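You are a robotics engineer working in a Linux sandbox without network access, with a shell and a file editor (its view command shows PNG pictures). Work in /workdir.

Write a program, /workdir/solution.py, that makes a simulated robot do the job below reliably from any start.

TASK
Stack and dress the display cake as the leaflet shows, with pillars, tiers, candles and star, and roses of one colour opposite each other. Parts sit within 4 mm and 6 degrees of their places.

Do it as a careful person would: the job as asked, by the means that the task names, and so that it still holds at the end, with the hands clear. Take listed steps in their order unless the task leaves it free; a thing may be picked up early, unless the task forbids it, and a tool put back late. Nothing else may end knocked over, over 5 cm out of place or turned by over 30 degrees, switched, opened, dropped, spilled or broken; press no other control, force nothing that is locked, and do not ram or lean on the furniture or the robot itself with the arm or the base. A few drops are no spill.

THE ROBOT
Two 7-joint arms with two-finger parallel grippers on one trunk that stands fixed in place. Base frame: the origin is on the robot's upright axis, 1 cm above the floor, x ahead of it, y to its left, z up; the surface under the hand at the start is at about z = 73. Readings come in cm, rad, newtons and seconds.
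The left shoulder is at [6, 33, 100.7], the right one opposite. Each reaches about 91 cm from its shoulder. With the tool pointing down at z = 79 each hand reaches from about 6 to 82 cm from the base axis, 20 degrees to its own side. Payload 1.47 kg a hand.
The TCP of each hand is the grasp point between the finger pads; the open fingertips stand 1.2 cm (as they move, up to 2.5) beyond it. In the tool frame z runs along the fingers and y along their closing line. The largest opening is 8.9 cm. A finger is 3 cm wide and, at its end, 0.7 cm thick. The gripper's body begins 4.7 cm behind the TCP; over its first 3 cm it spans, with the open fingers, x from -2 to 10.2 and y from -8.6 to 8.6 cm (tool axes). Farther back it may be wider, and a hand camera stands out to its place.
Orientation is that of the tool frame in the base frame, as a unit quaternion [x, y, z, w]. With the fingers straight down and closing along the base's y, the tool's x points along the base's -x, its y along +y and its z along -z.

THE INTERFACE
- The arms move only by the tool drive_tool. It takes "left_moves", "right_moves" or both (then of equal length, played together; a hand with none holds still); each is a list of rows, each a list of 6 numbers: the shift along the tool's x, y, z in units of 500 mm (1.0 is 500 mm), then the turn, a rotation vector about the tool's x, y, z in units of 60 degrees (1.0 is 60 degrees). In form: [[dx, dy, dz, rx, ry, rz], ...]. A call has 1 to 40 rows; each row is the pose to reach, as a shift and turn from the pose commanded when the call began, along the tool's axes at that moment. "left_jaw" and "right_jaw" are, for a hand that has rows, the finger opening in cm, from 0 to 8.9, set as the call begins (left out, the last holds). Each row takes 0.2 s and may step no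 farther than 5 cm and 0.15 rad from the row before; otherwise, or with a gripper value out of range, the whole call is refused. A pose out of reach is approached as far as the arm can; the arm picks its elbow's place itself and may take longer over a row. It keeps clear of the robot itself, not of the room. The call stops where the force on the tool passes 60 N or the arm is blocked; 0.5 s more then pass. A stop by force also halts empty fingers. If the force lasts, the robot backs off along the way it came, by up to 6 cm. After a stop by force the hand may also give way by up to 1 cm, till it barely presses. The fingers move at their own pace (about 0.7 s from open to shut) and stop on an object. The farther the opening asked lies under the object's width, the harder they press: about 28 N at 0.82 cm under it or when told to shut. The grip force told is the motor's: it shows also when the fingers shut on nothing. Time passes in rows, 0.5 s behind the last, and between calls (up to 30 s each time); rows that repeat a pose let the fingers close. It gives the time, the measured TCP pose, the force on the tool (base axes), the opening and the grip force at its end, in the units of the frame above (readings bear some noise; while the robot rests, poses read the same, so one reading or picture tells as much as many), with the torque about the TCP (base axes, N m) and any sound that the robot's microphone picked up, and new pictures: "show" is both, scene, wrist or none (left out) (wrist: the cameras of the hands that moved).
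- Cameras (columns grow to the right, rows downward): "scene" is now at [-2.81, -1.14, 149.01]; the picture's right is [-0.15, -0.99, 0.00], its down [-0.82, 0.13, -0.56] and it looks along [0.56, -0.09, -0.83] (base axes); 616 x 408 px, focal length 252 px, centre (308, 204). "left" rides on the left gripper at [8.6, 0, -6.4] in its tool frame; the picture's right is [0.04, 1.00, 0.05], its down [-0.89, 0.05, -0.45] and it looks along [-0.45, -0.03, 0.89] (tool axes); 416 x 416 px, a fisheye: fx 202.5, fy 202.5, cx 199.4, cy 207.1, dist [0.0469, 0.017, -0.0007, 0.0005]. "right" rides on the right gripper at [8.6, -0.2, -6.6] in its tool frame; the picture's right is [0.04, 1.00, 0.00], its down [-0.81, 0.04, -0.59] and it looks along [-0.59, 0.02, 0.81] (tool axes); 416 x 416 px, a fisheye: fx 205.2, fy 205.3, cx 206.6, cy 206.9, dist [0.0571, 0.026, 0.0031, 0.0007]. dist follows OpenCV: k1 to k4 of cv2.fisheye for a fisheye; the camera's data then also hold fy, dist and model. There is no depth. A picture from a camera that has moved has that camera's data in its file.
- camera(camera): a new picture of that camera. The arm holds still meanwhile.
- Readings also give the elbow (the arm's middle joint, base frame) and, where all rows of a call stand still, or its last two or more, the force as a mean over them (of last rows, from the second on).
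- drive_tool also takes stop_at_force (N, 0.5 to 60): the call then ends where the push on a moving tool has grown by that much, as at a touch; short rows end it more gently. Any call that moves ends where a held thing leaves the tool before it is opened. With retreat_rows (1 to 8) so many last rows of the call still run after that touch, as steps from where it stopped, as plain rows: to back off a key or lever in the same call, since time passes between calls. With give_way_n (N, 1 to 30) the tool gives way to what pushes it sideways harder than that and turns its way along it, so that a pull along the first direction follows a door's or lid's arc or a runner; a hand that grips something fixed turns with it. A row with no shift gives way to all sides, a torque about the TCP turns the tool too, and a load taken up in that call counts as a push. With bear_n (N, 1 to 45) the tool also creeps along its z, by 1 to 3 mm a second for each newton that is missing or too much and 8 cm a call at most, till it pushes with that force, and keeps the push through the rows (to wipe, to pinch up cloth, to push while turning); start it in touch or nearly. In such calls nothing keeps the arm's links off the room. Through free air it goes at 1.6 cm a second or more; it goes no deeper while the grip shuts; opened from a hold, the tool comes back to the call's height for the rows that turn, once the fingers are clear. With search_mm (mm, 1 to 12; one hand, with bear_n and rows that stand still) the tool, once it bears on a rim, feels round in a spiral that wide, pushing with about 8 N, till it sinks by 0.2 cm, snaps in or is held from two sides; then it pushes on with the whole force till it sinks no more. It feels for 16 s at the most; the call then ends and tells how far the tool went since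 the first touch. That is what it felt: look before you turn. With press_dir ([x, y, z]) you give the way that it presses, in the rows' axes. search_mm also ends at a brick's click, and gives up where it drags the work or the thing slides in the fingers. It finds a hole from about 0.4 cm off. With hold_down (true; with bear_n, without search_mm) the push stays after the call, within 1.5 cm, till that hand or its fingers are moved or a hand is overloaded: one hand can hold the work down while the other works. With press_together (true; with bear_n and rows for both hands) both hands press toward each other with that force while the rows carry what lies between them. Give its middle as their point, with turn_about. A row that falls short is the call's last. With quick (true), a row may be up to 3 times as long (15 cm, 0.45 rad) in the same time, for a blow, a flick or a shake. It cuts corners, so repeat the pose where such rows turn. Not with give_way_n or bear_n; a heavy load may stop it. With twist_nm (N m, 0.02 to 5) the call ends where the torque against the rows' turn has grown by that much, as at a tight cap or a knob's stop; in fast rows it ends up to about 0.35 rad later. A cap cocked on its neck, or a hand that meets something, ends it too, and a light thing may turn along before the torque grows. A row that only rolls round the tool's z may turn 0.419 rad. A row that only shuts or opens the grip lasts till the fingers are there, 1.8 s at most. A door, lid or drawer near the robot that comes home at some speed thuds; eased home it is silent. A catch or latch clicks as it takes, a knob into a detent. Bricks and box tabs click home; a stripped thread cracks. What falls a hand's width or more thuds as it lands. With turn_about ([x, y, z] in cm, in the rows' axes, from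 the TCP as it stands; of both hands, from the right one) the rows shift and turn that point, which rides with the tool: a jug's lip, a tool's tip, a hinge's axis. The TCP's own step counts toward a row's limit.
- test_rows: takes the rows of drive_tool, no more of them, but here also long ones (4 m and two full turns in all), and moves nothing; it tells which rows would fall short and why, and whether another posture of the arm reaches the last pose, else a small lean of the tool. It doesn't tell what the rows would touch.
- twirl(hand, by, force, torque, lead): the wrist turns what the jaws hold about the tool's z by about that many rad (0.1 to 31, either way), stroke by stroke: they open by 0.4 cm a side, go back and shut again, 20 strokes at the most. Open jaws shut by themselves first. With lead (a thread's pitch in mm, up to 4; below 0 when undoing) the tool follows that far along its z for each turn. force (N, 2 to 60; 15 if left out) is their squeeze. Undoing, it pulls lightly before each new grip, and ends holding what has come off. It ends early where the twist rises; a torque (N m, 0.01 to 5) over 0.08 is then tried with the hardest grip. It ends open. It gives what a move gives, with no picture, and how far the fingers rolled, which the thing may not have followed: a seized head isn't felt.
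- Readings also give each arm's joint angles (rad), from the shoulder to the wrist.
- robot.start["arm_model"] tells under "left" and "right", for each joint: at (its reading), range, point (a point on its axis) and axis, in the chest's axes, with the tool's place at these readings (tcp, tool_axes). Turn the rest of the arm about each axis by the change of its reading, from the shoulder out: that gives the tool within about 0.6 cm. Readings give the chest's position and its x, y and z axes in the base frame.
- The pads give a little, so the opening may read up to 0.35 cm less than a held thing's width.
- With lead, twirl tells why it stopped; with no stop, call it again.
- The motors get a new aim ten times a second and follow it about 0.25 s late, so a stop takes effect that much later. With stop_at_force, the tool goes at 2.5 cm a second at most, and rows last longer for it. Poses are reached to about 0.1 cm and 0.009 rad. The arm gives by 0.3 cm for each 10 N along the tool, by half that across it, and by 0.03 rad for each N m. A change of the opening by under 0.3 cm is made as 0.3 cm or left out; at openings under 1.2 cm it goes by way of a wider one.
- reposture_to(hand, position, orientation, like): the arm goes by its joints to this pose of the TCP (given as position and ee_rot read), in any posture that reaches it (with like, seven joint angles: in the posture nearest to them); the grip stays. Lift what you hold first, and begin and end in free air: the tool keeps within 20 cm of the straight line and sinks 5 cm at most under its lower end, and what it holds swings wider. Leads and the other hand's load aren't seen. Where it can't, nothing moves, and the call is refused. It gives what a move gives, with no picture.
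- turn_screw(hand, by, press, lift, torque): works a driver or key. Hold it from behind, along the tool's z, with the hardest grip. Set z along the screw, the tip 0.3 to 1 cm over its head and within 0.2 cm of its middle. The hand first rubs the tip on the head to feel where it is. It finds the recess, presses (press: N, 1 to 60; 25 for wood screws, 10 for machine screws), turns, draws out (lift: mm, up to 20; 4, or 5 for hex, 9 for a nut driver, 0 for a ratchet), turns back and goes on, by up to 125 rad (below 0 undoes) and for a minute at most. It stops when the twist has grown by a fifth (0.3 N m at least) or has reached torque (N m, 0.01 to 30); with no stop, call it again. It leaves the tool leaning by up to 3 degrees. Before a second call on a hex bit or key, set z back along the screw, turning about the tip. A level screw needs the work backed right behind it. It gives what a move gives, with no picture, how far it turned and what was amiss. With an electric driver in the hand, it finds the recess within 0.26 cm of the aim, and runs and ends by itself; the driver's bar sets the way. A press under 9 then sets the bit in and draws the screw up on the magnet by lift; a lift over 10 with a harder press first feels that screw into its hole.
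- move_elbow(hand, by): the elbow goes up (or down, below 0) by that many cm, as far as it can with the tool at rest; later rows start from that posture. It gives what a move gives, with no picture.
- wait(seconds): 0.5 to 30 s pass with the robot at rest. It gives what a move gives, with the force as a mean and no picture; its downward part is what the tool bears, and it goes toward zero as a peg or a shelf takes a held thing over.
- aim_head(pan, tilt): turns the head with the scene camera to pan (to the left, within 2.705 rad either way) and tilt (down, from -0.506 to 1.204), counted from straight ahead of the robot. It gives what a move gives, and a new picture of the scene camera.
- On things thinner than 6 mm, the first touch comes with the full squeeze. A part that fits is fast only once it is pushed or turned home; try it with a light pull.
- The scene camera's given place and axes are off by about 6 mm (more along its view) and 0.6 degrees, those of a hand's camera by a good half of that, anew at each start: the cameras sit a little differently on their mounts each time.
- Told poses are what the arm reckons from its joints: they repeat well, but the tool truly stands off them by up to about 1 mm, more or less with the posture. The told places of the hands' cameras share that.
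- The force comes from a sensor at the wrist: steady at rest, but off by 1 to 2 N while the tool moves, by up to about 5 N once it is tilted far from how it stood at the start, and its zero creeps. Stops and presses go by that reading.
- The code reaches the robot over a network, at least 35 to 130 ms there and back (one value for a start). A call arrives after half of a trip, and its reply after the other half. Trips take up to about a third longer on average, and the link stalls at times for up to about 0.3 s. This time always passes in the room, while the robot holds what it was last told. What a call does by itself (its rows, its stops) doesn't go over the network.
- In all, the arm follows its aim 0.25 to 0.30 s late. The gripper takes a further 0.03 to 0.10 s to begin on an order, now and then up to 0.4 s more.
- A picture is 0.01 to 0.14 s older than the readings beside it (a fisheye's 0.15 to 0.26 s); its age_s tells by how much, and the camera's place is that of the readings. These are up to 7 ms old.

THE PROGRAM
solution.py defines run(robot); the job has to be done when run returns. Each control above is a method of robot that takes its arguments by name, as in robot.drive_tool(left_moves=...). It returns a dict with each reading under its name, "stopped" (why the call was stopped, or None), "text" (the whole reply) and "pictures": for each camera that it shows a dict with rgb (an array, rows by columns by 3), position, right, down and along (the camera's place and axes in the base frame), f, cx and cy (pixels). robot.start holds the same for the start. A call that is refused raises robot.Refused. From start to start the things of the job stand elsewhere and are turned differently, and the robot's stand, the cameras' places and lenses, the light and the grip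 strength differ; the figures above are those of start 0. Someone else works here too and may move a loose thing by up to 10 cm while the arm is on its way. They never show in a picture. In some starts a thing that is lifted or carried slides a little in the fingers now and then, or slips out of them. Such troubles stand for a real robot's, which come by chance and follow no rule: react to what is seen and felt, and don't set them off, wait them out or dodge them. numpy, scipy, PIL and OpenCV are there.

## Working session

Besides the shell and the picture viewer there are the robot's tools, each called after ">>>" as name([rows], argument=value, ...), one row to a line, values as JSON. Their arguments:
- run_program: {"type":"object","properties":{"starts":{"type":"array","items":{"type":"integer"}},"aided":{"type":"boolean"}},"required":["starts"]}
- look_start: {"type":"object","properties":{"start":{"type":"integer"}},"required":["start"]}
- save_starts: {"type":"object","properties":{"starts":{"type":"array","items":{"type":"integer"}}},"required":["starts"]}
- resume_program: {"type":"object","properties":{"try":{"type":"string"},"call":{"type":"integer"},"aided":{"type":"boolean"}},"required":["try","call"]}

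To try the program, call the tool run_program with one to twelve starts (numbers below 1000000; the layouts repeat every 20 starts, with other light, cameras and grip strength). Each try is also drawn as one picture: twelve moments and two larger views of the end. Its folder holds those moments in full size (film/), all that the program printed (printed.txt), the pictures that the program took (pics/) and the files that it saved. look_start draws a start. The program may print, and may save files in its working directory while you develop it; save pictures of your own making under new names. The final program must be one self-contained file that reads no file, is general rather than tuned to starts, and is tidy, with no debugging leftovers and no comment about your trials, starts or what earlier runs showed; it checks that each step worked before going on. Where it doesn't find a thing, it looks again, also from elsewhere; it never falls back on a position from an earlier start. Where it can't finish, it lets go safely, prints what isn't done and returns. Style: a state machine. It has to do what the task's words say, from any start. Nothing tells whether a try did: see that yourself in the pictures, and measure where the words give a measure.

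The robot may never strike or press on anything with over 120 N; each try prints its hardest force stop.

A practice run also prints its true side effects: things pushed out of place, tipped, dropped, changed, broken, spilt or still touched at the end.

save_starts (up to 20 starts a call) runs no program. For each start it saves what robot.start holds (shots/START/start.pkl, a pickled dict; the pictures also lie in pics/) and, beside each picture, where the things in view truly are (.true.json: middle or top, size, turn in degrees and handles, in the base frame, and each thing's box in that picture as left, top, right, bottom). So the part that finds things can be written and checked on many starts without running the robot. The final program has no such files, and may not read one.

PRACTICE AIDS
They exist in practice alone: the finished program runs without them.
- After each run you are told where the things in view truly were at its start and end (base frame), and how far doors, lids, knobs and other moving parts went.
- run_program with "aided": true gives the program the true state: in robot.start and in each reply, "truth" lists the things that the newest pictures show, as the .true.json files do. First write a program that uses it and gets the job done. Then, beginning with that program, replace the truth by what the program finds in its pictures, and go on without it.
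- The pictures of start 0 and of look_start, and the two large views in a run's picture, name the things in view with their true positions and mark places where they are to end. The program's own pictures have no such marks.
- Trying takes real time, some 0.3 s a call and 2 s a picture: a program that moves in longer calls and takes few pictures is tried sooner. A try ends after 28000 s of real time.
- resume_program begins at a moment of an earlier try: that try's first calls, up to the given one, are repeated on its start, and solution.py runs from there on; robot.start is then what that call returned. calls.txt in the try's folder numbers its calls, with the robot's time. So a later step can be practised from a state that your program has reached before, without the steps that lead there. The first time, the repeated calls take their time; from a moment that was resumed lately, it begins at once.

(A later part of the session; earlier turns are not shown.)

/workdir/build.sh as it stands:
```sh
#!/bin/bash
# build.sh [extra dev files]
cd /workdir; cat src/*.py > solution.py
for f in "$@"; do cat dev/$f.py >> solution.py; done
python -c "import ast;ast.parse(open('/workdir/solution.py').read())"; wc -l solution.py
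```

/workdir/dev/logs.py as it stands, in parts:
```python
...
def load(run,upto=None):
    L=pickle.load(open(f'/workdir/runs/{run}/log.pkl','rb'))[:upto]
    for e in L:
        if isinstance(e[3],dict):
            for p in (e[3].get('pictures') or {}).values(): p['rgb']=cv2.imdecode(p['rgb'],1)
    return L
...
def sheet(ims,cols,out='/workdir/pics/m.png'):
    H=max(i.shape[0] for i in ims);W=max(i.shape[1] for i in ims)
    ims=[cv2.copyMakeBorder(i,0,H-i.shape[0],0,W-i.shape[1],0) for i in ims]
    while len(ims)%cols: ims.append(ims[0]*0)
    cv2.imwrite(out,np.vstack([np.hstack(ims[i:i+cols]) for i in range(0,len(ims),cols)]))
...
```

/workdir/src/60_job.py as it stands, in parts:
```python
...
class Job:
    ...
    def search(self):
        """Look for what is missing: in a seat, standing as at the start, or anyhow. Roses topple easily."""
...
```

```bash
cd /workdir && ./build.sh harness job_run && cat dev/ts.py dev/tq.py dev/th.py dev/tw.py dev/logs.py && cat dev/lab.py
```

```text
2193 solution.py
"ts.py run from to: states"
from lab import *
import pickle
L=pickle.load(open(f'/workdir/runs/{sys.argv[1]}/log.pkl','rb')); a,b=int(sys.argv[2]),int(sys.argv[3])
for i,(n,tag,kw,s) in enumerate(L):
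    if a<=i<=b and n=='note' and kw=='state':
        x=''
        if s['part'] is not None and s['next'] in('LOCATE','SET_DOWN','EXAMINE'):
            P=s['things'][s['part']][1]; x=f"{s['arm'][0]} {P[:3,3].round(1)} axis {P[:3,2].round(1)} lean {lean(P):.0f} pitch {np.degrees(np.arctan2(s['grip'][2,0],-s['grip'][2,2])):.0f} seat {None if s['seat'] is None else s['seat'][:2,3].round()}"
        print(i,s['state'][:4],x,end='\n' if x else '; ')
"tq.py run from to : trace with orientation and joints"
from lab import *
import pickle
L=pickle.load(open(f'/workdir/runs/{sys.argv[1]}/log.pkl','rb')); a,b=int(sys.argv[2]),int(sys.argv[3])
for i,(n,tag,kw,r) in enumerate(L):
    if not a<=i<=b or n in('note','camera'): continue
    if 'refused' in r: print(i,tag[:8],'REFUSED',np.array(kw.get('position')),np.array(kw.get('like'))); continue
    h=kw.get('hand') or ('left' if 'left_moves' in kw else 'right')
    R=Rotation.from_quat(r[h+'_ee_rot']).as_matrix()
    print(i,tag[:8],n[:3],h[0],round(r['clock'],1),np.array(r[h+'_position']).round(1),'z',R[:,2].round(2),'F',np.array(r[h+'_contact_force']),'M',np.array(r[h+'_moment']),r[h+'_finger_gap'],r[h+'_finger_force'],np.array(r[h+'_joint angles']).round(1) if len(sys.argv)>4 else '',(r['stopped'] or '')[20:50])
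"th.py run part from to: true place of a part in the tool frame of the carrying hand"
from lab import *
run,name,a,b=sys.argv[1],sys.argv[2],int(sys.argv[3]),int(sys.argv[4])
L,V,cams=get(run,b)
for v in V:
    if a<=v.i<=b:
        st=state_at(L,v.i); h=st['arm']; T=v.tools[h]
        ts=[t for t in v.truth if NAMES.get(t['name'])==name]
        if ts:
            t=min(ts,key=lambda t:norm(np.array(t['centre'])-T[:3,3]))
            print(v.i,v.tag[:16],round(v.rd['clock']),'in tool',apply(inv(T),np.array([t['centre']]))[0],'true',t['centre'],'tilt',t['tilt'],'yaw',t['yaw'],'tool lean',(180-lean(T)).round(),'g',v.rd[h+'_finger_gap'],v.rd[h+'_finger_force'])
"tw.py run name : true places of things with this name, when they change"
from lab import *
L,V,cams=get(sys.argv[1],9000); seen=[]
for v in V:
    for t in v.truth or []:
        if NAMES.get(t['name'])==sys.argv[2]:
            c=np.r_[t['centre'],t['tilt']/10]
            if all(norm(c-s)>.4 for s in seen) and not v.tag.startswith('exam'): seen.append(c); print(v.i,v.tag,t['centre'],t['tilt'],t['yaw'])
for i,e in enumerate(L):
    if e[0]!='note' and any('sound' in k or 'heard' in k for k in e[3]): print(i,e[1],[(k,e[3][k]) for k in e[3] if 'sound' in k or 'heard' in k])
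import pickle, cv2, numpy as np, glob, re, sys
def load(run,upto=None):
    L=pickle.load(open(f'/workdir/runs/{run}/log.pkl','rb'))[:upto]
    for e in L:
        if isinstance(e[3],dict):
            for p in (e[3].get('pictures') or {}).values(): p['rgb']=cv2.imdecode(p['rgb'],1)
    return L
def shots(L):
    "list of (index, tag, camera, picture, reading, truth)"
    rd={}; out=[]
    for i,(name,tag,kw,r) in enumerate(L):
        if name=='note' or 'refused' in r: continue
        rd={**rd,**r}
        for c,p in (r.get('pictures') or {}).items(): out.append((i,tag,c,p,rd,r.get('truth')))
    return out
def sheet(ims,cols,out='/workdir/pics/m.png'):
    H=max(i.shape[0] for i in ims);W=max(i.shape[1] for i in ims)
    ims=[cv2.copyMakeBorder(i,0,H-i.shape[0],0,W-i.shape[1],0) for i in ims]
    while len(ims)%cols: ims.append(ims[0]*0)
    cv2.imwrite(out,np.vstack([np.hstack(ims[i:i+cols]) for i in range(0,len(ims),cols)]))
if __name__=='__main__':
    ims=[]
    for run in sys.argv[1].split(','):
      for i,tag,c,p,rd,tr in shots(load(run)):
        if re.search(sys.argv[2],f'{i} {tag} {c}'):
            im=p['rgb'][...,::-1]
            im=im[::-1,::-1] if c!='scene' else im[:,100:516]
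            if len(sys.argv)>5:
                x0,y0,x1,y1=map(int,sys.argv[5].split(',')); im=im[y0:y1,x0:x1]
            sc=float(sys.argv[4]); im=cv2.resize(im,None,fx=sc,fy=sc,interpolation=cv2.INTER_CUBIC if sc>=1 else cv2.INTER_AREA); cv2.putText(im,f'{i} {tag} {c[0]}',(3,14),0,0.45,(0,255,0),1); ims.append(im)
    sheet(ims,int(sys.argv[3]))
import glob, sys, time
import logs
exec(''.join(open(f).read() for f in sorted(glob.glob('/workdir/src/*.py'))))
exec(open('/workdir/dev/harness.py').read())
np.set_printoptions(precision=2,suppress=True,linewidth=170)
def get(run,upto=1000):
    L=logs.load(run,upto); cams={c:Camera(c,np.eye(4),np.ones(3)) for c in('scene','left','right')}; V=[]
    for e in L:
        if e[0]=='note' and e[2]=='cams':
            for c,(m,g) in e[3]['v'].items(): cams[c].mount,cams[c].gains=m,g
    for i,tag,c,p,rd,tr in logs.shots(L):
        v=View(p,cams[c]); v.i,v.tag,v.rd,v.truth=i,tag,rd,tr
        v.tools={h:pose(rd[h+'_position'],Rotation.from_quat(rd[h+'_ee_rot']).as_matrix()) for h in('left','right')}
        if c!='scene':
            v.tool=v.tools[c]
            for hull in hand_hulls(rd[c+'_finger_gap']): v.cover(apply(v.tool,hull))
        V.append(v)
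    return L,V,cams
def truths(V):
    th={}
    for v in V:
        for t in v.truth or []:
            if t['name'] in NAMES: th[(t['name'],round(t['centre'][0]/2),round(t['centre'][1]/2))]=t
    return list(th.values())
def tpose(t): return shift(*t['centre'][:2],t['foot_top_z'][0])@turn('z',t['yaw'])
def overlay(v,items,size=400,blockers=(),crop=True,gam=0.7,mask=False):
    uv=[v.project(apply(P,Outline(sh,P,v,[b for b in blockers if norm(b.pose-P)>1e-6]).points)) for sh,P in items]; uv=np.vstack(uv) if uv else np.zeros((0,2))
    if crop and len(uv): m=(uv.max(0)+uv.min(0))/2; w=(uv.max(0)-uv.min(0)).max()*.68+8
    else: m=np.array(v.rgb.shape[1::-1])/2; w=208
    k=size/2/w*(1 if v.fisheye is None else -1)
    src=v.rgb*v.camera.gains
    if mask: src=src+(1-v.usable[...,None])*np.array([0,0,.25])
    im=cv2.warpAffine(src[...,::-1].astype(np.float32),np.array([[k,0,size/2-k*m[0]],[0,k,size/2-k*m[1]]]),(size,size),flags=cv2.INTER_CUBIC)
    im=(255*im.clip(0,1)**gam).astype(np.uint8)
    for p in size/2+k*(uv-m):
        x,y=np.round(p).astype(int)
        if 0<=x<size and 0<=y<size: im[y:y+2,x:x+2]=(0,255,0)
    cv2.putText(im,f'{v.i} {v.tag}',(3,12),0,0.4,(0,255,255),1)
    return im
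SURV=['007_start0']+[f'008_start{i}' for i in range(1,13)]+[f'009_start{i}' for i in range(13,18)]+['007_start18','009_start19']
def surveyed(run):
    import pickle
    S={**pickle.load(open('scenes0.pkl','rb')),**pickle.load(open('scenes1.pkl','rb'))}
    L,V,cams=get(run); sc,c2=S[run]
    for h in cams: cams[h].mount,cams[h].gains=c2[h].mount,c2[h].gains
    return sc,V
def state_at(L,i,after=True):
    rng=range(i,len(L)) if after else range(i,-1,-1)
    return next(L[j][3] for j in rng if L[j][0]=='note' and L[j][2]=='state')
_SH={}
def things_of(st):
    k=st['scale']
    if k not in _SH: _SH[k]={n:Shape(n,k) for n in KINDS}
    T=[Thing(_SH[k][n],P) for n,P,c in st['things']]
    return T,(T[st['part']] if st['part'] is not None else None)
def reading(L,i):
    rd={}
    for x in L[:i+1]:
        if x[0]!='note' and 'refused' not in x[3]: rd.update(x[3])
    return rd
_surveyed=surveyed
def surveyed(run):
    sc,V=_surveyed(run); sc.table=Thing(Solid((200,200,0,-100,0)),shift(z=sc.__dict__['level']))
    sc.shapes={n:Shape(n,sc.cake.shape.scale) for n in KINDS}
    for t in sc.things: t.shape=sc.shapes[t.shape.name]
    sc.haunts,sc.area=[],None; sc.close_list()
    return sc,V
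def job_at(run,i):
    "a Job on a fake robot, in the state noted at or before log index i"
    import pickle
    from fake import Fake
    L=pickle.load(open(f'/workdir/runs/{run}/log.pkl','rb')); st=state_at(L,i,False); rd=reading(L,i)
    fk=Fake(L[0][3],None); job=Job(fk); rd.pop('pictures',None); fk.state.update(rd); job.link.reading.update(rd)
    T,p=things_of(st); sc=job.scene; sc.things=T; sc.shapes=_SH[st['scale']]; sc.cake=T[0]; sc.table.local=shift(z=st['level'])
    room=next(e[3] for e in L if e[0]=='note' and e[2]=='room')
    sc.leaflet=Thing(Leaflet(room['leaflet'][1]),room['leaflet'][0]); sc.wall=room['wall']
    s0=next(e[3] for e in L if e[0]=='note' and e[2]=='state' and e[3]['state']=='CHOOSE' and e[3]['next']=='LOCATE')
    sc.things=things_of(s0)[0]; sc.close_list(); sc.things=T
    for a in job.arms: a.commanded=a.pose
    job.arm=next(a for a in job.arms if a.side==st['arm']); job.part,job.grip=p,st['grip']
    if p and st['things'][st['part']][2]: p.put(p.pose,job.arm); job.arm.load=p
    if st['seat'] is not None: job.seat=Seat(0,p and p.shape,Seat(0,None,None,None,sc.cake),inv(sc.cake.pose)@st['seat'])
    return job,L
```

>>> run_program(starts=[59,55,58], aided=true)

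```text
start 59: the program ran to its end; ended at 1095 s after 636 calls; force stops 0; side effects: none; picture: runs/027_start59/film.png
truly, at the start (base frame, cm): bottom cake tier middle [51.1, -13.1, 77.2], turned -113.0 degrees; cake pillar middle [41.9, -28.1, 78.7], turned -58.0 degrees; cake pillar middle [47.4, -30.2, 78.7], turned -129.0 degrees; cake pillar middle [39.8, -33.6, 78.7], turned -84.0 degrees; cake pillar middle [45.2, -35.7, 78.7], turned 2.0 degrees; red sugar rose middle [47.6, -47.8, 75.4], turned 134.0 degrees; yellow sugar rose middle [59.3, -31.6, 75.4], turned -77.0 degrees; red sugar rose middle [34.8, -15.4, 75.4], turned -47.0 degrees; yellow sugar rose middle [67.4, -19.5, 75.4], turned -28.0 degrees; middle cake tier middle [43.4, 16.3, 77.8], turned -79.0 degrees; top cake tier middle [35.7, -5.4, 75.8], turned 11.0 degrees; cake candle middle [62.1, 18.4, 78.5], turned 25.0 degrees; cake candle middle [60.3, 13.8, 78.5], turned -96.0 degrees; cake candle middle [67.5, 16.3, 78.5], turned -11.0 degrees; cake candle middle [64.0, 7.1, 78.5], turned 151.0 degrees; star topper middle [65.8, 11.7, 78.5], turned -177.0 degrees
truly, at the end (base frame, cm): bottom cake tier middle [51.1, -13.1, 77.2], turned -113.0 degrees; cake pillar middle [52.7, -16.9, 81.7], turned -128.0 degrees; cake pillar middle [47.3, -14.6, 81.7], turned -117.0 degrees; red sugar rose middle [45.2, -10.7, 80.9], turned -163.0 degrees; yellow sugar rose middle [53.6, -7.1, 80.9], turned -74.0 degrees; red sugar rose middle [57.1, -15.6, 80.9], turned -52.0 degrees; yellow sugar rose middle [48.6, -19.1, 80.9], turned -22.0 degrees; middle cake tier middle [51.1, -13.1, 89.2], turned -113.0 degrees; top cake tier middle [51.1, -13.0, 93.0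], turned 0.0 degrees; cake candle middle [54.8, -14.6, 93.1], turned -30.0 degrees; cake candle middle [49.6, -16.7, 93.1], turned -159.0 degrees; cake candle middle [52.6, -9.3, 93.1], turned 19.0 degrees; cake candle middle [47.4, -11.5, 93.1], turned 90.0 degrees; star topper middle [51.1, -13.0, 97.6], turned 67.0 degrees; pillar holder middle [43.4, -31.9, 75.7], turned -111.0 degrees; candy stick middle [47.2, 39.8, 76.6], turned 84.0 degrees
The cake is stacked and dressed.

start 55: the program ran to its end; ended at 1061 s after 629 calls; force stops 0; side effects: none; picture: runs/027_start55/film.png
truly, at the start (base frame, cm): bottom cake tier middle [41.4, -11.7, 78.4], turned -83.0 degrees; cake pillar middle [47.9, 12.7, 79.8], turned 74.0 degrees; cake pillar middle [52.6, 9.4, 79.8], turned 129.0 degrees; cake pillar middle [44.6, 7.9, 79.8], turned 113.0 degrees; cake pillar middle [49.4, 4.6, 79.8], turned 179.0 degrees; red sugar rose middle [23.9, -26.2, 76.6], turned -123.0 degrees; yellow sugar rose middle [57.4, -30.4, 76.6], turned 120.0 degrees; red sugar rose middle [62.7, -29.8, 76.6], turned -14.0 degrees; yellow sugar rose middle [43.0, -45.9, 76.6], turned 92.0 degrees; middle cake tier middle [32.2, 12.3, 78.9], turned -89.0 degrees; top cake tier middle [25.8, -15.1, 77.0], turned 76.0 degrees; cake candle middle [44.5, -28.7, 79.6], turned -60.0 degrees; cake candle middle [44.3, -33.5, 79.6], turned 169.0 degrees; cake candle middle [50.3, -28.9, 79.6], turned 16.0 degrees; cake candle middle [49.9, -38.5, 79.6], turned -7.0 degrees; star topper middle [50.1, -33.7, 79.7], turned -20.0 degrees
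truly, at the end (base frame, cm): bottom cake tier middle [41.4, -11.7, 78.4], turned -83.0 degrees; cake pillar middle [38.8, -14.8, 82.7], turned 111.0 degrees; red sugar rose middle [35.0, -12.4, 82.0], turned -121.0 degrees; yellow sugar rose middle [42.2, -17.9, 82.0], turned -8.0 degrees; yellow sugar rose middle [40.6, -5.3, 82.0], turned 102.0 degrees; middle cake tier middle [41.3, -11.6, 90.1], turned -83.0 degrees; top cake tier middle [41.2, -11.6, 93.9], turned 73.0 degrees; cake candle middle [41.7, -15.6, 94.0], turned -111.0 degrees; cake candle middle [45.2, -11.2, 94.0], turned -34.0 degrees; cake candle middle [37.3, -12.1, 94.0], turned 159.0 degrees; cake candle middle [40.9, -7.7, 94.0], turned -103.0 degrees; star topper middle [41.2, -11.5, 98.4], turned -84.0 degrees; lollipop middle [42.8, 34.1, 78.3], turned -125.0 degrees; lollipop middle [45.2, 37.5, 78.3], turned -125.0 degrees; candy stick middle [40.9, 42.0, 77.8], turned 34.0 degrees; gingerbread man middle [48.1, 41.5, 78.7], turned -125.0 degrees
The cake is stacked and dressed.

start 58: the program ran to its end; ended at 1288 s after 801 calls; force stops 0; side effects: none; picture: runs/027_start58/film.png
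truly, at the start (base frame, cm): bottom cake tier middle [67.9, -6.7, 76.9], turned 7.0 degrees; cake pillar middle [69.0, 16.7, 78.3], turned -103.0 degrees; cake pillar middle [74.2, 18.9, 78.3], turned -96.0 degrees; cake pillar middle [71.2, 11.5, 78.3], turned -123.0 degrees; cake pillar middle [76.3, 13.7, 78.3], turned -36.0 degrees; red sugar rose middle [50.4, -37.5, 75.2], turned 166.0 degrees; yellow sugar rose middle [69.2, -44.2, 75.2], turned 122.0 degrees; red sugar rose middle [41.2, -37.9, 75.2], turned -45.0 degrees; yellow sugar rose middle [62.6, -48.2, 75.2], turned 74.0 degrees; middle cake tier middle [49.4, -22.6, 77.5], turned 88.0 degrees; top cake tier middle [47.9, -2.4, 75.6], turned -44.0 degrees; cake candle middle [68.0, -21.7, 78.1], turned 41.0 degrees; cake candle middle [66.9, -26.3, 78.1], turned 174.0 degrees; cake candle middle [73.5, -23.1, 78.1], turned 61.0 degrees; cake candle middle [71.2, -32.1, 78.1], turned 80.0 degrees; star topper middle [72.3, -27.6, 78.2], turned -141.0 degrees
truly, at the end (base frame, cm): bottom cake tier middle [67.9, -6.7, 76.9], turned 7.0 degrees; cake pillar middle [71.0, -9.1, 81.1], turned -129.0 degrees; cake pillar middle [64.7, -4.2, 81.1], turned -127.0 degrees; cake pillar middle [70.3, -3.5, 81.1], turned -128.0 degrees; cake pillar middle [65.4, -9.8, 81.1], turned 21.0 degrees; red sugar rose middle [73.9, -5.9, 80.4], turned -158.0 degrees; yellow sugar rose middle [68.6, -12.7, 80.4], turned 93.0 degrees; red sugar rose middle [61.8, -7.5, 80.4], turned -156.0 degrees; yellow sugar rose middle [67.1, -0.6, 80.4], turned 116.0 degrees; middle cake tier middle [67.8, -6.6, 88.3], turned 97.0 degrees; top cake tier middle [67.8, -6.6, 91.9], turned -46.0 degrees; cake candle middle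 [67.3, -2.8, 92.0], turned 84.0 degrees; cake candle middle [68.3, -10.4, 92.0], turned -135.0 degrees; cake candle middle [64.0, -7.1, 92.0], turned 158.0 degrees; cake candle middle [71.6, -6.2, 92.0], turned 145.0 degrees; star topper middle [67.8, -6.7, 96.3], turned -82.0 degrees
miss 230 red; settle 258 red rose False; verify: the red rose has not gone home
  @ 241 258; pursue 267 SEARCH []; settle 338 red rose False; exam 428 [0.05 0.   0.05]; The cake is stacked and dressed.
```

```bash
cd /workdir/dev && python ts.py 027_start58 200 440; echo; python tq.py 027_start58 212 244; python th.py 027_start58 'red rose' 212 262
```

```text
200 VERI ; 201 CHOO r [ 41.1 -37.9  73.4] axis [0. 0. 1.] lean 0 pitch 0 seat [62. -7.]
207 LOCA ; 217 GRAS ; 221 CARR ; 224 AIM ; 229 INSE ; 232 AIM ; 237 INSE ; 240 RELE ; 258 VERI ; 259 RECO ; 260 CHOO ; 266 PURS ; 354 SEAR ; 355 CHOO r [60.8 -8.6 81.1] axis [0.7 0.7 0.2] lean 81 pitch 75 seat [62. -7.]
362 LOCA ; 372 GRAS r [60.9 -8.7 84.3] axis [0.7 0.7 0.2] lean 81 pitch 75 seat [62. -7.]
426 EXAM ; 430 CARR ; 433 AIM ; 439 INSE ; 
212 grasp re dri r 306.0 [ 41.2 -37.8  77.6] z [ 0. -0. -1.] F [-0.3  0.1  0.1] M [-0.02 -0.05  0.01] 4.18 0.1  
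213 grasp re dri r 307.9 [ 41.2 -37.8  77.6] z [ 0. -0. -1.] F [-0.3  0.2  0.1] M [-0.02 -0.05  0.01] 2.59 16.4  
214 grasp re dri r 309.0 [ 41.2 -37.8  77.6] z [ 0. -0. -1.] F [-0.2  0.   0.1] M [-0.01 -0.04  0.01] 2.59 16.7  
216 grasp re dri r 311.3 [ 41.2 -37.8  80.8] z [ 0. -0. -1.] F [-0.2  0.1 -0.3] M [-0.02 -0.03  0.  ] 2.59 16.2  
218 carry re rep r 312.5 [ 41.2 -37.8  84.9] z [ 0. -0. -1.] F [-0.2  0.1 -0.3] M [-0.02 -0.03  0.  ] 2.59 16.4  
219 carry re rep r 316.3 [ 55.  -25.   87.5] z [-0.    0.05 -1.  ] F [-0.3  0.2 -0.5] M [-0.04 -0.04  0.  ] 2.56 16.1  
220 carry re rep r 320.1 [61.8 -7.4 86.1] z [-0. -0. -1.] F [-0.3  0.2 -0.1] M [-0.04 -0.04  0.  ] 2.56 15.5  
222 aim red  dri r 321.1 [61.8 -7.5 86.1] z [-0. -0. -1.] F [-0.3  0.2 -0.1] M [-0.04 -0.04  0.01] 2.56 15.8  
225 insert r dri r 322.3 [61.8 -7.4 86.1] z [ 0.    0.01 -1.  ] F [-0.3  0.1 -0.3] M [-0.02 -0.04  0.  ] 2.56 15.1  
226 insert r dri r 324.1 [61.7 -7.4 84.9] z [ 0.    0.01 -1.  ] F [-0.4  0.1 -0.3] M [-0.02 -0.05  0.  ] 2.56 15.3  
227 insert r dri r 327.6 [61.7 -7.4 84.4] z [ 0.    0.01 -1.  ] F [-0.4  0.2  0.4] M [-0.04 -0.04  0.  ] 2.52 14.9  ight hand): the force on the t
228 insert r dri r 329.2 [61.8 -7.4 86.2] z [ 0.    0.01 -1.  ] F [-0.3  0.2 -0.4] M [-0.04 -0.05  0.  ] 2.52 15.6  
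230 aim red  dri r 330.2 [61.8 -7.4 86.2] z [ 0.    0.01 -1.  ] F [-0.3  0.3 -0.4] M [-0.05 -0.06  0.  ] 2.52 15.4  
233 insert r dri r 331.4 [61.5 -7.5 86.2] z [ 0.    0.02 -1.  ] F [-0.3  0.3 -0.3] M [-0.05 -0.04  0.  ] 2.52 15.2  
234 insert r dri r 333.3 [61.6 -7.5 84.9] z [ 0.    0.02 -1.  ] F [-0.3  0.2 -0.3] M [-0.03 -0.04  0.  ] 2.52 15.5  
235 insert r dri r 337.1 [61.6 -7.4 84.4] z [ 0.    0.02 -1.  ] F [-1.   0.3  4.3] M [-0.08  0.03  0.01] 2.52 14.9  
236 insert r dri r 339.2 [61.6 -7.4 83.7] z [ 0.    0.02 -1.  ] F [-0.7  0.3  1.7] M [-0.06 -0.01  0.01] 2.52 14.8  ght hand): the force on the to
238 release  dri r 340.4 [61.7 -7.4 83.7] z [ 0.    0.02 -1.  ] F [-0.3  0.3 -0.3] M [-0.05 -0.04  0.01] 3.56 0.0  
239 release  dri r 344.0 [61.7 -7.5 90.7] z [ 0.    0.02 -1.  ] F [-0.3  0.1 -0.3] M [-0.02 -0.04  0.  ] 3.56 0.0  
241 verify r dri r 345.0 [61.7 -7.5 90.7] z [ 0.    0.02 -1.  ] F [-0.3  0.  -0.3] M [-0.01 -0.05  0.01] 3.56 0.0  
243 close ve rep r 346.7 [63.5 -8.5 91.2] z [ 0. -0. -1.] F [-0.2  0.2 -0.4] M [-0.05 -0.03  0.01] 3.56 0.0  
244 close ve dri r 348.1 [63.5 -8.5 91.2] z [ 0. -0. -1.] F [-0.3  0.3 -0.3] M [-0.05 -0.04  0.01] 8.86 0.1  
215 grasp red rose 309 in tool [-0.02  0.02  2.45] true [41.2, -37.8, 75.2] tilt 0 yaw -45.0 tool lean 0.0 g 2.59 16.7
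223 aim red rose 321 in tool [ 0.06 -0.03  2.42] true [61.7, -7.5, 83.7] tilt 5 yaw -71.0 tool lean 0.0 g 2.56 15.8
231 aim red rose 330 in tool [ 0.15 -0.02  2.38] true [61.6, -7.4, 83.8] tilt 5 yaw -71.0 tool lean 0.0 g 2.52 15.4
242 verify red rose 345 in tool [-0.43 -0.07  9.28] true [62.1, -7.4, 81.4] tilt 80 yaw -47.0 tool lean 1.0 g 3.56 0.0
246 close verify red 349 in tool [1.79 0.24 9.79] true [62.1, -7.4, 81.4] tilt 80 yaw -47.0 tool lean 0.0 g 8.86 0.1
249 close verify red 354 in tool [2.33 0.2  9.8 ] true [62.1, -7.4, 81.4] tilt 80 yaw -47.0 tool lean 22.0 g 8.86 0.1
252 close verify red 357 in tool [ 1.99 -0.36  9.8 ] true [62.1, -7.4, 81.4] tilt 80 yaw -47.0 tool lean 26.0 g 8.86 0.2
257 close verify red 363 in tool [ 2.27 -0.27 10.13] true [62.1, -7.4, 81.4] tilt 80 yaw -47.0 tool lean 45.0 g 8.86 0.1
```

```bash
cd /workdir && sed -n 150,175p runs/026_start59/calls.txt | cut -c1-260; ls runs/026_start59/pics | sed -n 60,70p; cat runs/026_start59/pics/$(ls runs/026_start59/pics | grep json | sed -n 40p) | head -c 900
```

```text
150 281.4 s drive_tool
151 281.5 s camera
152 282.6 s drive_tool
153 286.3 s drive_tool
154 287.3 s drive_tool
155 287.4 s camera
156 288.5 s drive_tool
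157 289.7 s drive_tool
158 290.8 s drive_tool
159 290.9 s camera
160 293.1 s drive_tool
161 294.5 s reposture_to
162 295.8 s reposture_to
163 297.1 s reposture_to
164 298.0 s reposture_to
165 299.1 s drive_tool
166 299.1 s camera
167 300.3 s drive_tool
168 302.2 s drive_tool
169 306.0 s drive_tool
170 307.9 s drive_tool
171 310.0 s drive_tool
172 313.8 s drive_tool
173 314.9 s drive_tool
174 315.0 s camera
175 318.8 s reposture_to
1019_right.png
1023_right.json
1023_right.png
1027_right.json
1027_right.png
1041_right.json
1041_right.png
1045_right.json
1045_right.png
1049_right.json
1049_right.png
{"position": [70.03, -29.95, 89.29], "right": [-0.418, -0.8072, 0.4169], "down": [-0.67, 0.5838, 0.4586], "along": [-0.6135, -0.0877, -0.7848], "f": 192.8, "cx": 219.2, "cy": 203.8, "fy": 192.8, "dist": [0.0452, 0.0134, 0.0016, 0.0003], "model": "fisheye", "age_s": 0.202}
```

```bash
cd /workdir/dev && cat > t53.py <<'E'
"forces at the ends of insert legs"
from lab import *
import pickle,collections
rows=collections.defaultdict(list)
for f in sorted(glob.glob('/workdir/runs/02[3-9]_start*/log.pkl')):
    L=pickle.load(open(f,'rb')); cur=[]
    for i,(n,tag,kw,r) in enumerate(L):
        if n=='drive_tool' and tag.startswith('insert') and 'refused' not in r:
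            h='left' if 'left_moves' in kw else 'right'
            cur.append((np.array(r[h+'_contact_force']),bool(r['stopped']),r[h+'_position'][2]))
        elif n=='note' and kw=='state' and cur:
            legs=cur[1:5]; k=next((j for j,l in enumerate(legs) if l[1]),3); legs=legs[:k+1]
            rows[tag[7:]].append((f.split('/')[3],i,r['next'],[(round((F-cur[0][0])[2],1),'S'*s,round(z-legs[0][2]+.35,2)) for F,s,z in legs])); cur=[]
for k,v in rows.items():
    print(k,len(v),'misses',sum(x[2]!='RELEASE' for x in v))
    for x in v:
        if any(l[0]>1.2 and not l[1] for l in x[3][:2]) or (x[2]=='RELEASE' and any(l[1] for l in x[3][:3])): print('   ',x[0],x[1],x[2],' '.join(f'{a}{b}@{c}' for a,b,c in x[3]))
E
python t53.py
```

```text
yellow rose 54 misses 0
red rose 56 misses 1
    027_start58 237 RELEASE 0.0@0.35 4.6@-0.18 2.0S@-0.85
pillar 110 misses 2
    023_start37 423 RELEASE 0.1@0.35 1.4@-0.46 0.0@-3.63 0.6@-3.78
    025_start42 408 RELEASE 0.1@0.35 1.5@-0.44 0.0@-3.12 0.1@-3.32
middle tier 26 misses 0
    023_start21 807 RELEASE -0.1@0.35 1.2S@-0.02
    023_start22 1166 RELEASE -0.2@0.35 1.7S@-0.05
    023_start23 688 RELEASE 0.1@0.35 1.3S@-0.05
    023_start24 449 RELEASE 0.3@0.35 0.4S@0.03
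    023_start28 513 RELEASE -0.1@0.35 1.0S@0.08
    023_start29 455 RELEASE -0.3@0.35 0.6S@0.07
    023_start30 967 RELEASE -0.1@0.35 1.8S@-0.08
    023_start32 531 RELEASE 0.1@0.35 1.6S@-0.02
    023_start35 576 RELEASE -0.3@0.35 0.0S@-0.01
    023_start37 480 RELEASE -0.2@0.35 2.2S@-0.01
    023_start38 469 RELEASE 0.0@0.35 2.7S@-0.07
    025_start40 454 RELEASE -0.3@0.35 1.0S@-0.22
    025_start41 471 RELEASE 0.3@0.35 0.9S@-0.09
    025_start42 462 RELEASE -0.3@0.35 1.4S@-0.03
    025_start43 524 RELEASE 0.0@0.35 1.8S@0.05
    025_start44 450 RELEASE 0.0@0.35 1.1S@-0.05
    025_start45 455 RELEASE 0.1@0.35 0.1S@0.04
    025_start46 492 RELEASE 0.2@0.35 0.4S@-0.01
    025_start47 470 RELEASE 0.0@0.35 1.2S@0.08
    025_start48 602 RELEASE -0.2@0.35 0.2S@0.0
    025_start49 459 RELEASE 0.4@0.35 0.8S@0.07
    025_start50 449 RELEASE 0.4@0.35 2.0S@-0.01
    025_start51 720 RELEASE 0.1@0.35 1.3S@0.12
    027_start55 465 RELEASE 0.2@0.35 -0.1S@0.01
    027_start58 663 RELEASE -0.1@0.35 0.6S@-0.03
    027_start59 461 RELEASE 0.1@0.35 0.5S@0.0
top tier 26 misses 0
    023_start22 1277 RELEASE -0.2@0.35 -0.1@-0.42 -0.1S@-1.25
    023_start35 630 RELEASE -0.1@0.35 1.3@-0.46 -0.1@-2.32 -0.1@-2.55
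    025_start45 507 RELEASE 0.1@0.35 0.5@-0.46 -0.3S@-1.45
candle 118 misses 14
    025_start50 595 AIM 0.3@0.35 2.3@-0.32 2.1S@-0.45
    025_start50 604 AIM 0.0@0.35 2.5@-0.36 1.7S@-0.49
    025_start50 613 EXAMINE 0.5@0.35 2.9@-0.41 3.0S@-0.53
    025_start50 728 AIM 0.3@0.35 2.4@-0.39 2.5S@-0.45
    025_start50 920 AIM -0.3@0.35 2.6@-0.36 2.0S@-0.46
    025_start50 991 AIM 0.0@0.35 2.9@-0.42 2.3S@-0.49
star 25 misses 0
```

```bash
cd /workdir/dev && cat > pp.py <<'E'
"pp.py run a b cols scale [step]: sheet of the pictures that a plain run took"
import sys,glob,cv2,logs,re
run,a,b,cols,sc=sys.argv[1],int(sys.argv[2]),int(sys.argv[3]),int(sys.argv[4]),float(sys.argv[5])
fs=sorted((int(re.search(r'/(\d+)_\w+.png',f)[1]),f) for f in glob.glob(f'/workdir/runs/{run}/pics/*.png'))
ims=[]
for i,f in [x for x in fs if a<=x[0]<=b][::int(sys.argv[6]) if len(sys.argv)>6 else 1]:
    im=cv2.imread(f)[::-1,::-1][40:376,40:376]; im=cv2.resize(im,None,fx=sc,fy=sc,interpolation=cv2.INTER_AREA if sc<1 else cv2.INTER_CUBIC)
    im=(255*(im/255)**.7).astype('uint8'); cv2.putText(im,f.split('/')[-1][:-4],(3,14),0,.45,(0,255,0),1); ims.append(im)
logs.sheet(ims,cols)
E
python pp.py 026_start59 150 300 8 0.6
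```

```text
(no output)
```

View /workdir/pics/m.png

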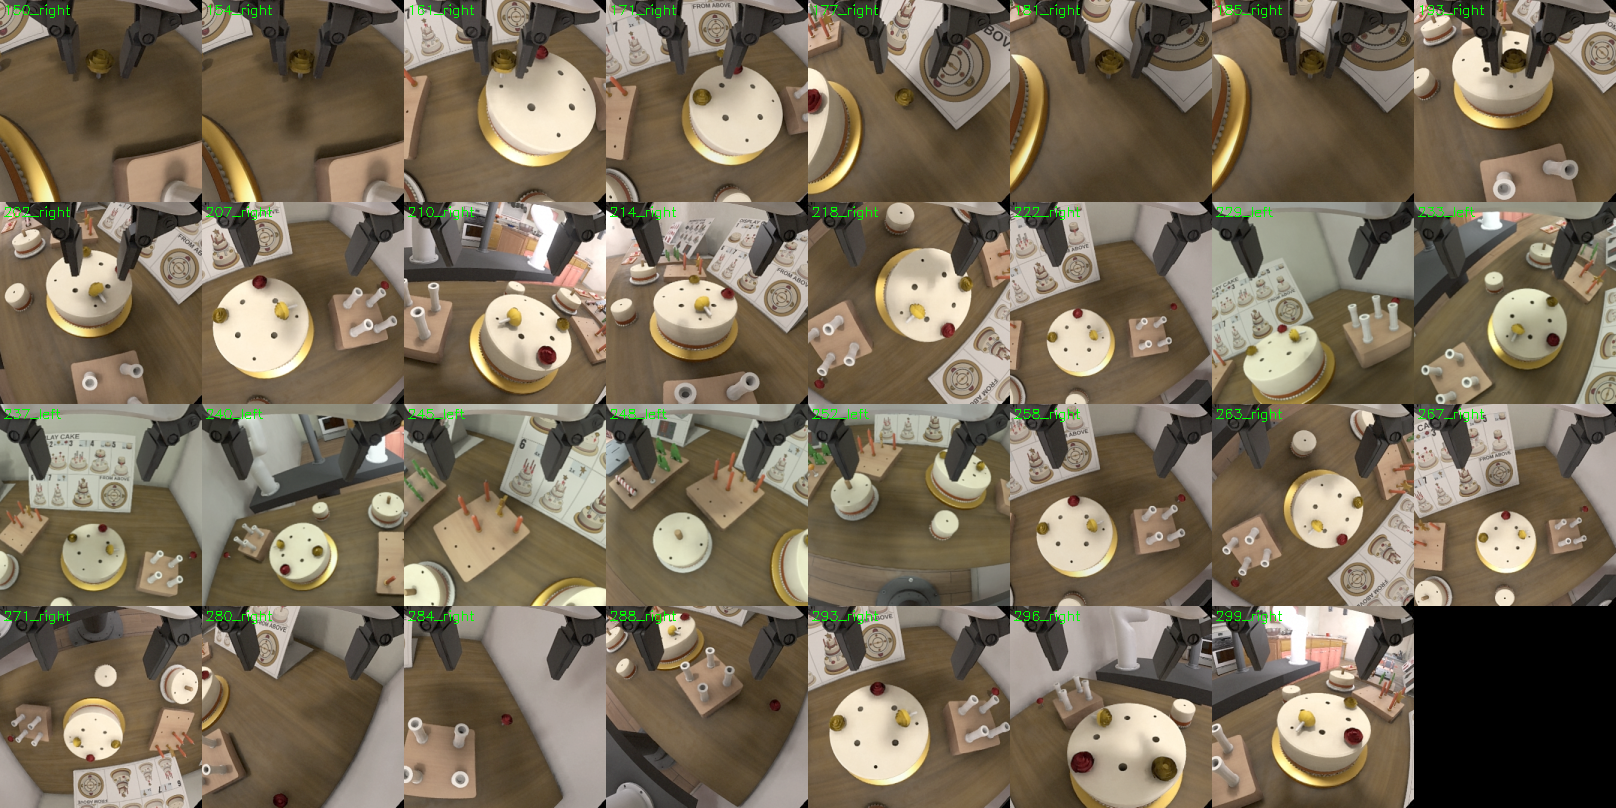

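```bash
cd /workdir/dev && sed -n 190,203p ../runs/026_start59/calls.txt | tr '\n' ';'; python pp.py 026_start59 300 480 9 0.55
```

```text
190 341.8 s reposture_to;191 345.2 s reposture_to;192 346.2 s drive_tool;193 346.3 s camera;194 350.0 s reposture_to;195 353.6 s reposture_to;196 357.8 s reposture_to;197 361.2 s reposture_to;198 363.1 s drive_tool;199 363.2 s camera;200 365.0 s reposture_to;201 366.9 s reposture_to;202 368.0 s drive_tool;203 368.1 s camera;
```

View /workdir/pics/m.png

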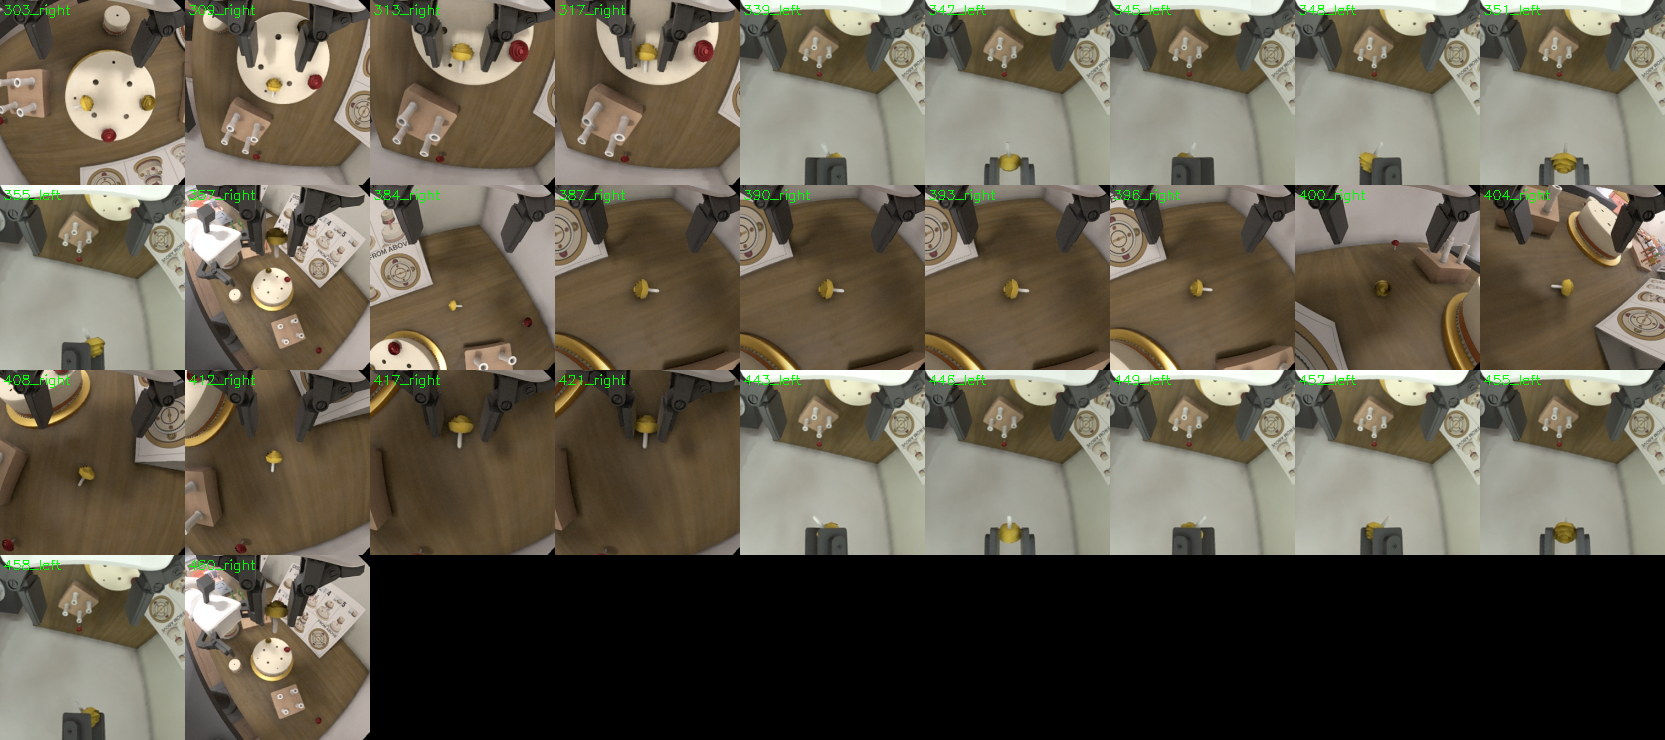

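```bash
cd /workdir && sed -i 's/^ALWAYS, LIMIT, DROPS = .*/ALWAYS, LIMIT, DROPS = False, 750, 0/' dev/job_run.py && ./build.sh harness job_run && cd dev && cat >> t53.py <<'E'
for k,v in rows.items():
    for leg in (0,1,2):
        f=[x[3][leg][0] for x in v if x[2]=='RELEASE' and len(x[3])>leg and not x[3][leg][1]]
        if f: print(k,leg,np.sort(f)[[0,len(f)//2]],np.sort(f)[-6:])
E
python t53.py | tail -20
```

```text
2193 solution.py
star 25 misses 0
yellow rose 0 [-0.3  0. ] [0.3 0.4 0.4 0.4 0.5 0.5]
yellow rose 1 [-0.7  0.1] [0.3 0.3 0.4 0.4 0.6 0.6]
yellow rose 2 [-0.4  0.1] [0.3 0.3 0.4 0.4 0.4 0.4]
red rose 0 [-0.4  0.1] [0.4 0.4 0.4 0.5 0.5 0.6]
red rose 1 [-0.4  0.1] [0.5 0.5 0.6 0.7 0.8 4.6]
red rose 2 [-0.4  0.1] [0.3 0.3 0.4 0.4 0.4 0.5]
pillar 0 [-0.5  0.1] [0.4 0.4 0.4 0.5 0.5 0.7]
pillar 1 [-0.6  0.1] [0.5 0.5 0.5 1.  1.4 1.5]
pillar 2 [-0.4  0.1] [0.4 0.4 0.4 0.5 0.7 1. ]
middle tier 0 [-0.3  0. ] [0.2 0.2 0.3 0.3 0.4 0.4]
top tier 0 [-0.4  0. ] [0.2 0.2 0.2 0.3 0.6 0.9]
top tier 1 [-0.5  0.4] [0.8 0.9 0.9 0.9 1.1 1.3]
top tier 2 [-0.3  0.1] [0.5 0.5 0.5 0.7 0.8 0.9]
candle 0 [-0.7  0.1] [0.4 0.4 0.4 0.4 0.5 0.5]
candle 1 [-0.4  0.1] [0.4 0.4 0.4 0.5 0.5 0.6]
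candle 2 [-0.5  0.1] [0.4 0.4 0.4 0.5 0.5 0.5]
star 0 [-0.8  0. ] [0.1 0.1 0.2 0.2 0.4 0.6]
star 1 [-0.3  0. ] [0.2 0.2 0.3 0.3 0.3 0.4]
star 2 [-0.5  0. ] [0.2 0.2 0.2 0.3 0.3 0.3]
```

>>> resume_program(try="026_start59", call=193, aided=true)

```text
start 59: the program ran to its end; ended at 1447 s after 648 calls; force stops 0; side effects: none; picture: runs/028_start59/film.png
truly, at the start (base frame, cm): bottom cake tier middle [51.1, -13.1, 77.2], turned -113.0 degrees; cake pillar middle [41.9, -28.1, 78.7], turned -58.0 degrees; cake pillar middle [47.4, -30.2, 78.7], turned -129.0 degrees; cake pillar middle [39.8, -33.6, 78.7], turned -84.0 degrees; cake pillar middle [45.2, -35.7, 78.7], turned 2.0 degrees; red sugar rose middle [47.6, -47.8, 75.4], turned 134.0 degrees; yellow sugar rose middle [59.3, -31.6, 75.4], turned -77.0 degrees; red sugar rose middle [34.8, -15.4, 75.4], turned -47.0 degrees; yellow sugar rose middle [67.4, -19.5, 75.4], turned -28.0 degrees; middle cake tier middle [43.4, 16.3, 77.8], turned -79.0 degrees; top cake tier middle [35.7, -5.4, 75.8], turned 11.0 degrees; cake candle middle [62.1, 18.4, 78.5], turned 25.0 degrees; cake candle middle [60.3, 13.8, 78.5], turned -96.0 degrees; cake candle middle [67.5, 16.3, 78.5], turned -11.0 degrees; cake candle middle [64.0, 7.1, 78.5], turned 151.0 degrees; star topper middle [65.8, 11.7, 78.5], turned -177.0 degrees
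truly, at the end (base frame, cm): bottom cake tier middle [51.1, -13.1, 77.2], turned -113.0 degrees; cake pillar middle [52.7, -16.9, 81.7], turned -146.0 degrees; cake pillar middle [47.3, -14.7, 81.7], turned -123.0 degrees; cake pillar middle [55.0, -11.6, 81.7], turned -27.0 degrees; red sugar rose middle [45.2, -10.6, 80.9], turned -163.0 degrees; yellow sugar rose middle [53.7, -7.2, 80.9], turned -74.0 degrees; red sugar rose middle [57.1, -15.7, 80.9], turned -44.0 degrees; yellow sugar rose middle [48.6, -19.1, 80.9], turned -6.0 degrees; middle cake tier middle [51.1, -13.2, 89.2], turned -113.0 degrees; top cake tier middle [51.1, -13.2, 93.0], turned 3.0 degrees; cake candle middle [54.8, -14.7, 93.1], turned -27.0 degrees; cake candle middle [49.6, -16.8, 93.1], turned -158.0 degrees; cake candle middle [52.6, -9.5, 93.1], turned 19.0 degrees; cake candle middle [64.0, 7.1, 78.5], turned 151.0 degrees; star topper middle [65.8, 11.7, 78.5], turned -177.0 degrees; pillar holder middle [43.5, -32.0, 75.7], turned -112.0 degrees
settle 171 red rose True; settle 189 yellow rose True; exam 277 [-0.16 -0.16 -0.06]; Not done: candle, star
```

```bash
cd /workdir/dev && cat t45.py; python ts.py 028_start59 200 300; python pp.py 026_start59 480 1200 12 0.4 2
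```

```text
"monte carlo: fallen roses, which errand"
from lab import *
import cam, collections
from fake import Fake
rng=np.random.default_rng(int(sys.argv[1])); C=collections.Counter(); TT=[]
for k in range(int(sys.argv[1]),20,2):
    sc,V=surveyed(SURV[k]); job=Job(Fake(cam.start(k),None)); sc.trunk=job.scene.trunk; job.scene=job.planner.scene=sc; pl=job.planner; wall=sc.wall
    seats=lay_out(sc.cake,sc.shapes,ROSES,90*round((90-heading(sc.cake.pose))/90))
    for mode in ('lie','flip','creep','creep'):
        p=rng.choice([t for t in sc.things if t.shape.name in ROSES]); P0=p.local; sh=p.shape; sc.wall=wall
        A=turn('z',rng.uniform(0,360))@turn('y',dict(lie=rng.choice([62,80,131]),flip=180,creep=rng.choice([80,80,131]))[mode])@shift(z=-sh.body); A=shift(z=sc.level-apply(A,sh.points)[:,2].min())@A
        def hit(P):
            pts=apply(P,sh.points[::5])
            for t in sc.others(p)+[sc.leaflet]:
                if t.distance(pts).min()<=0: return getattr(t.shape,'name','leaflet')
            if apply(inv(wall),pts)[:,1].min()<-2.5: return 'wall'
            if sc.fixtures[-1].distance(pts).min()<=0: return 'back'
            if P[0,3]<min(t.middle[0] for t in sc.things)-9 or P[1,3]>30: return 'away'
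        while True:
            P=shift(*P0[:2,3]+ring(rng.uniform(4,10),1,0,rng.uniform(0,360))[0,:2])@A
            if not hit(P): break
        h=''
        if mode=='creep':
            d=shift(*ring(0.1,1,0,rng.uniform(0,360))[0])
            while not (h:=hit(d@P)): P=d@P
        p.local=P; sc.close_list(); t0=time.time()
        if h!='away':
            try:
                s,_,a,g=pl.choose_errand([s for s in seats if s.shape is sh],[p]); r='seat' if s else 'pinch' if abs(g[2,1])>.01 else 'turn'
            except NoWay: r='NONE'
            TT.append(time.time()-t0)
        else: r=''
        C[f'{mode} {h} {r}']+=1; p.local=P0
print(sorted(C.items())); print(np.sort(TT).round(1))
204 SEAR ; 205 CHOO r [ 50.2 -19.8  81.8] axis [-0.1  1.   0.1] lean 83 pitch -30 seat [ 49. -19.]
211 LOCA ; 221 GRAS r [ 50.1 -19.8  85.1] axis [-0.   1.   0.1] lean 83 pitch -30 seat [ 49. -19.]
275 EXAM ; 279 CARR ; 282 AIM ; 288 INSE ; 291 RELE ; 294 VERI ; 295 CHOO r [ 47.7 -47.9  73.6] axis [0. 0. 1.] lean 0 pitch -15 seat [ 45. -11.]
```

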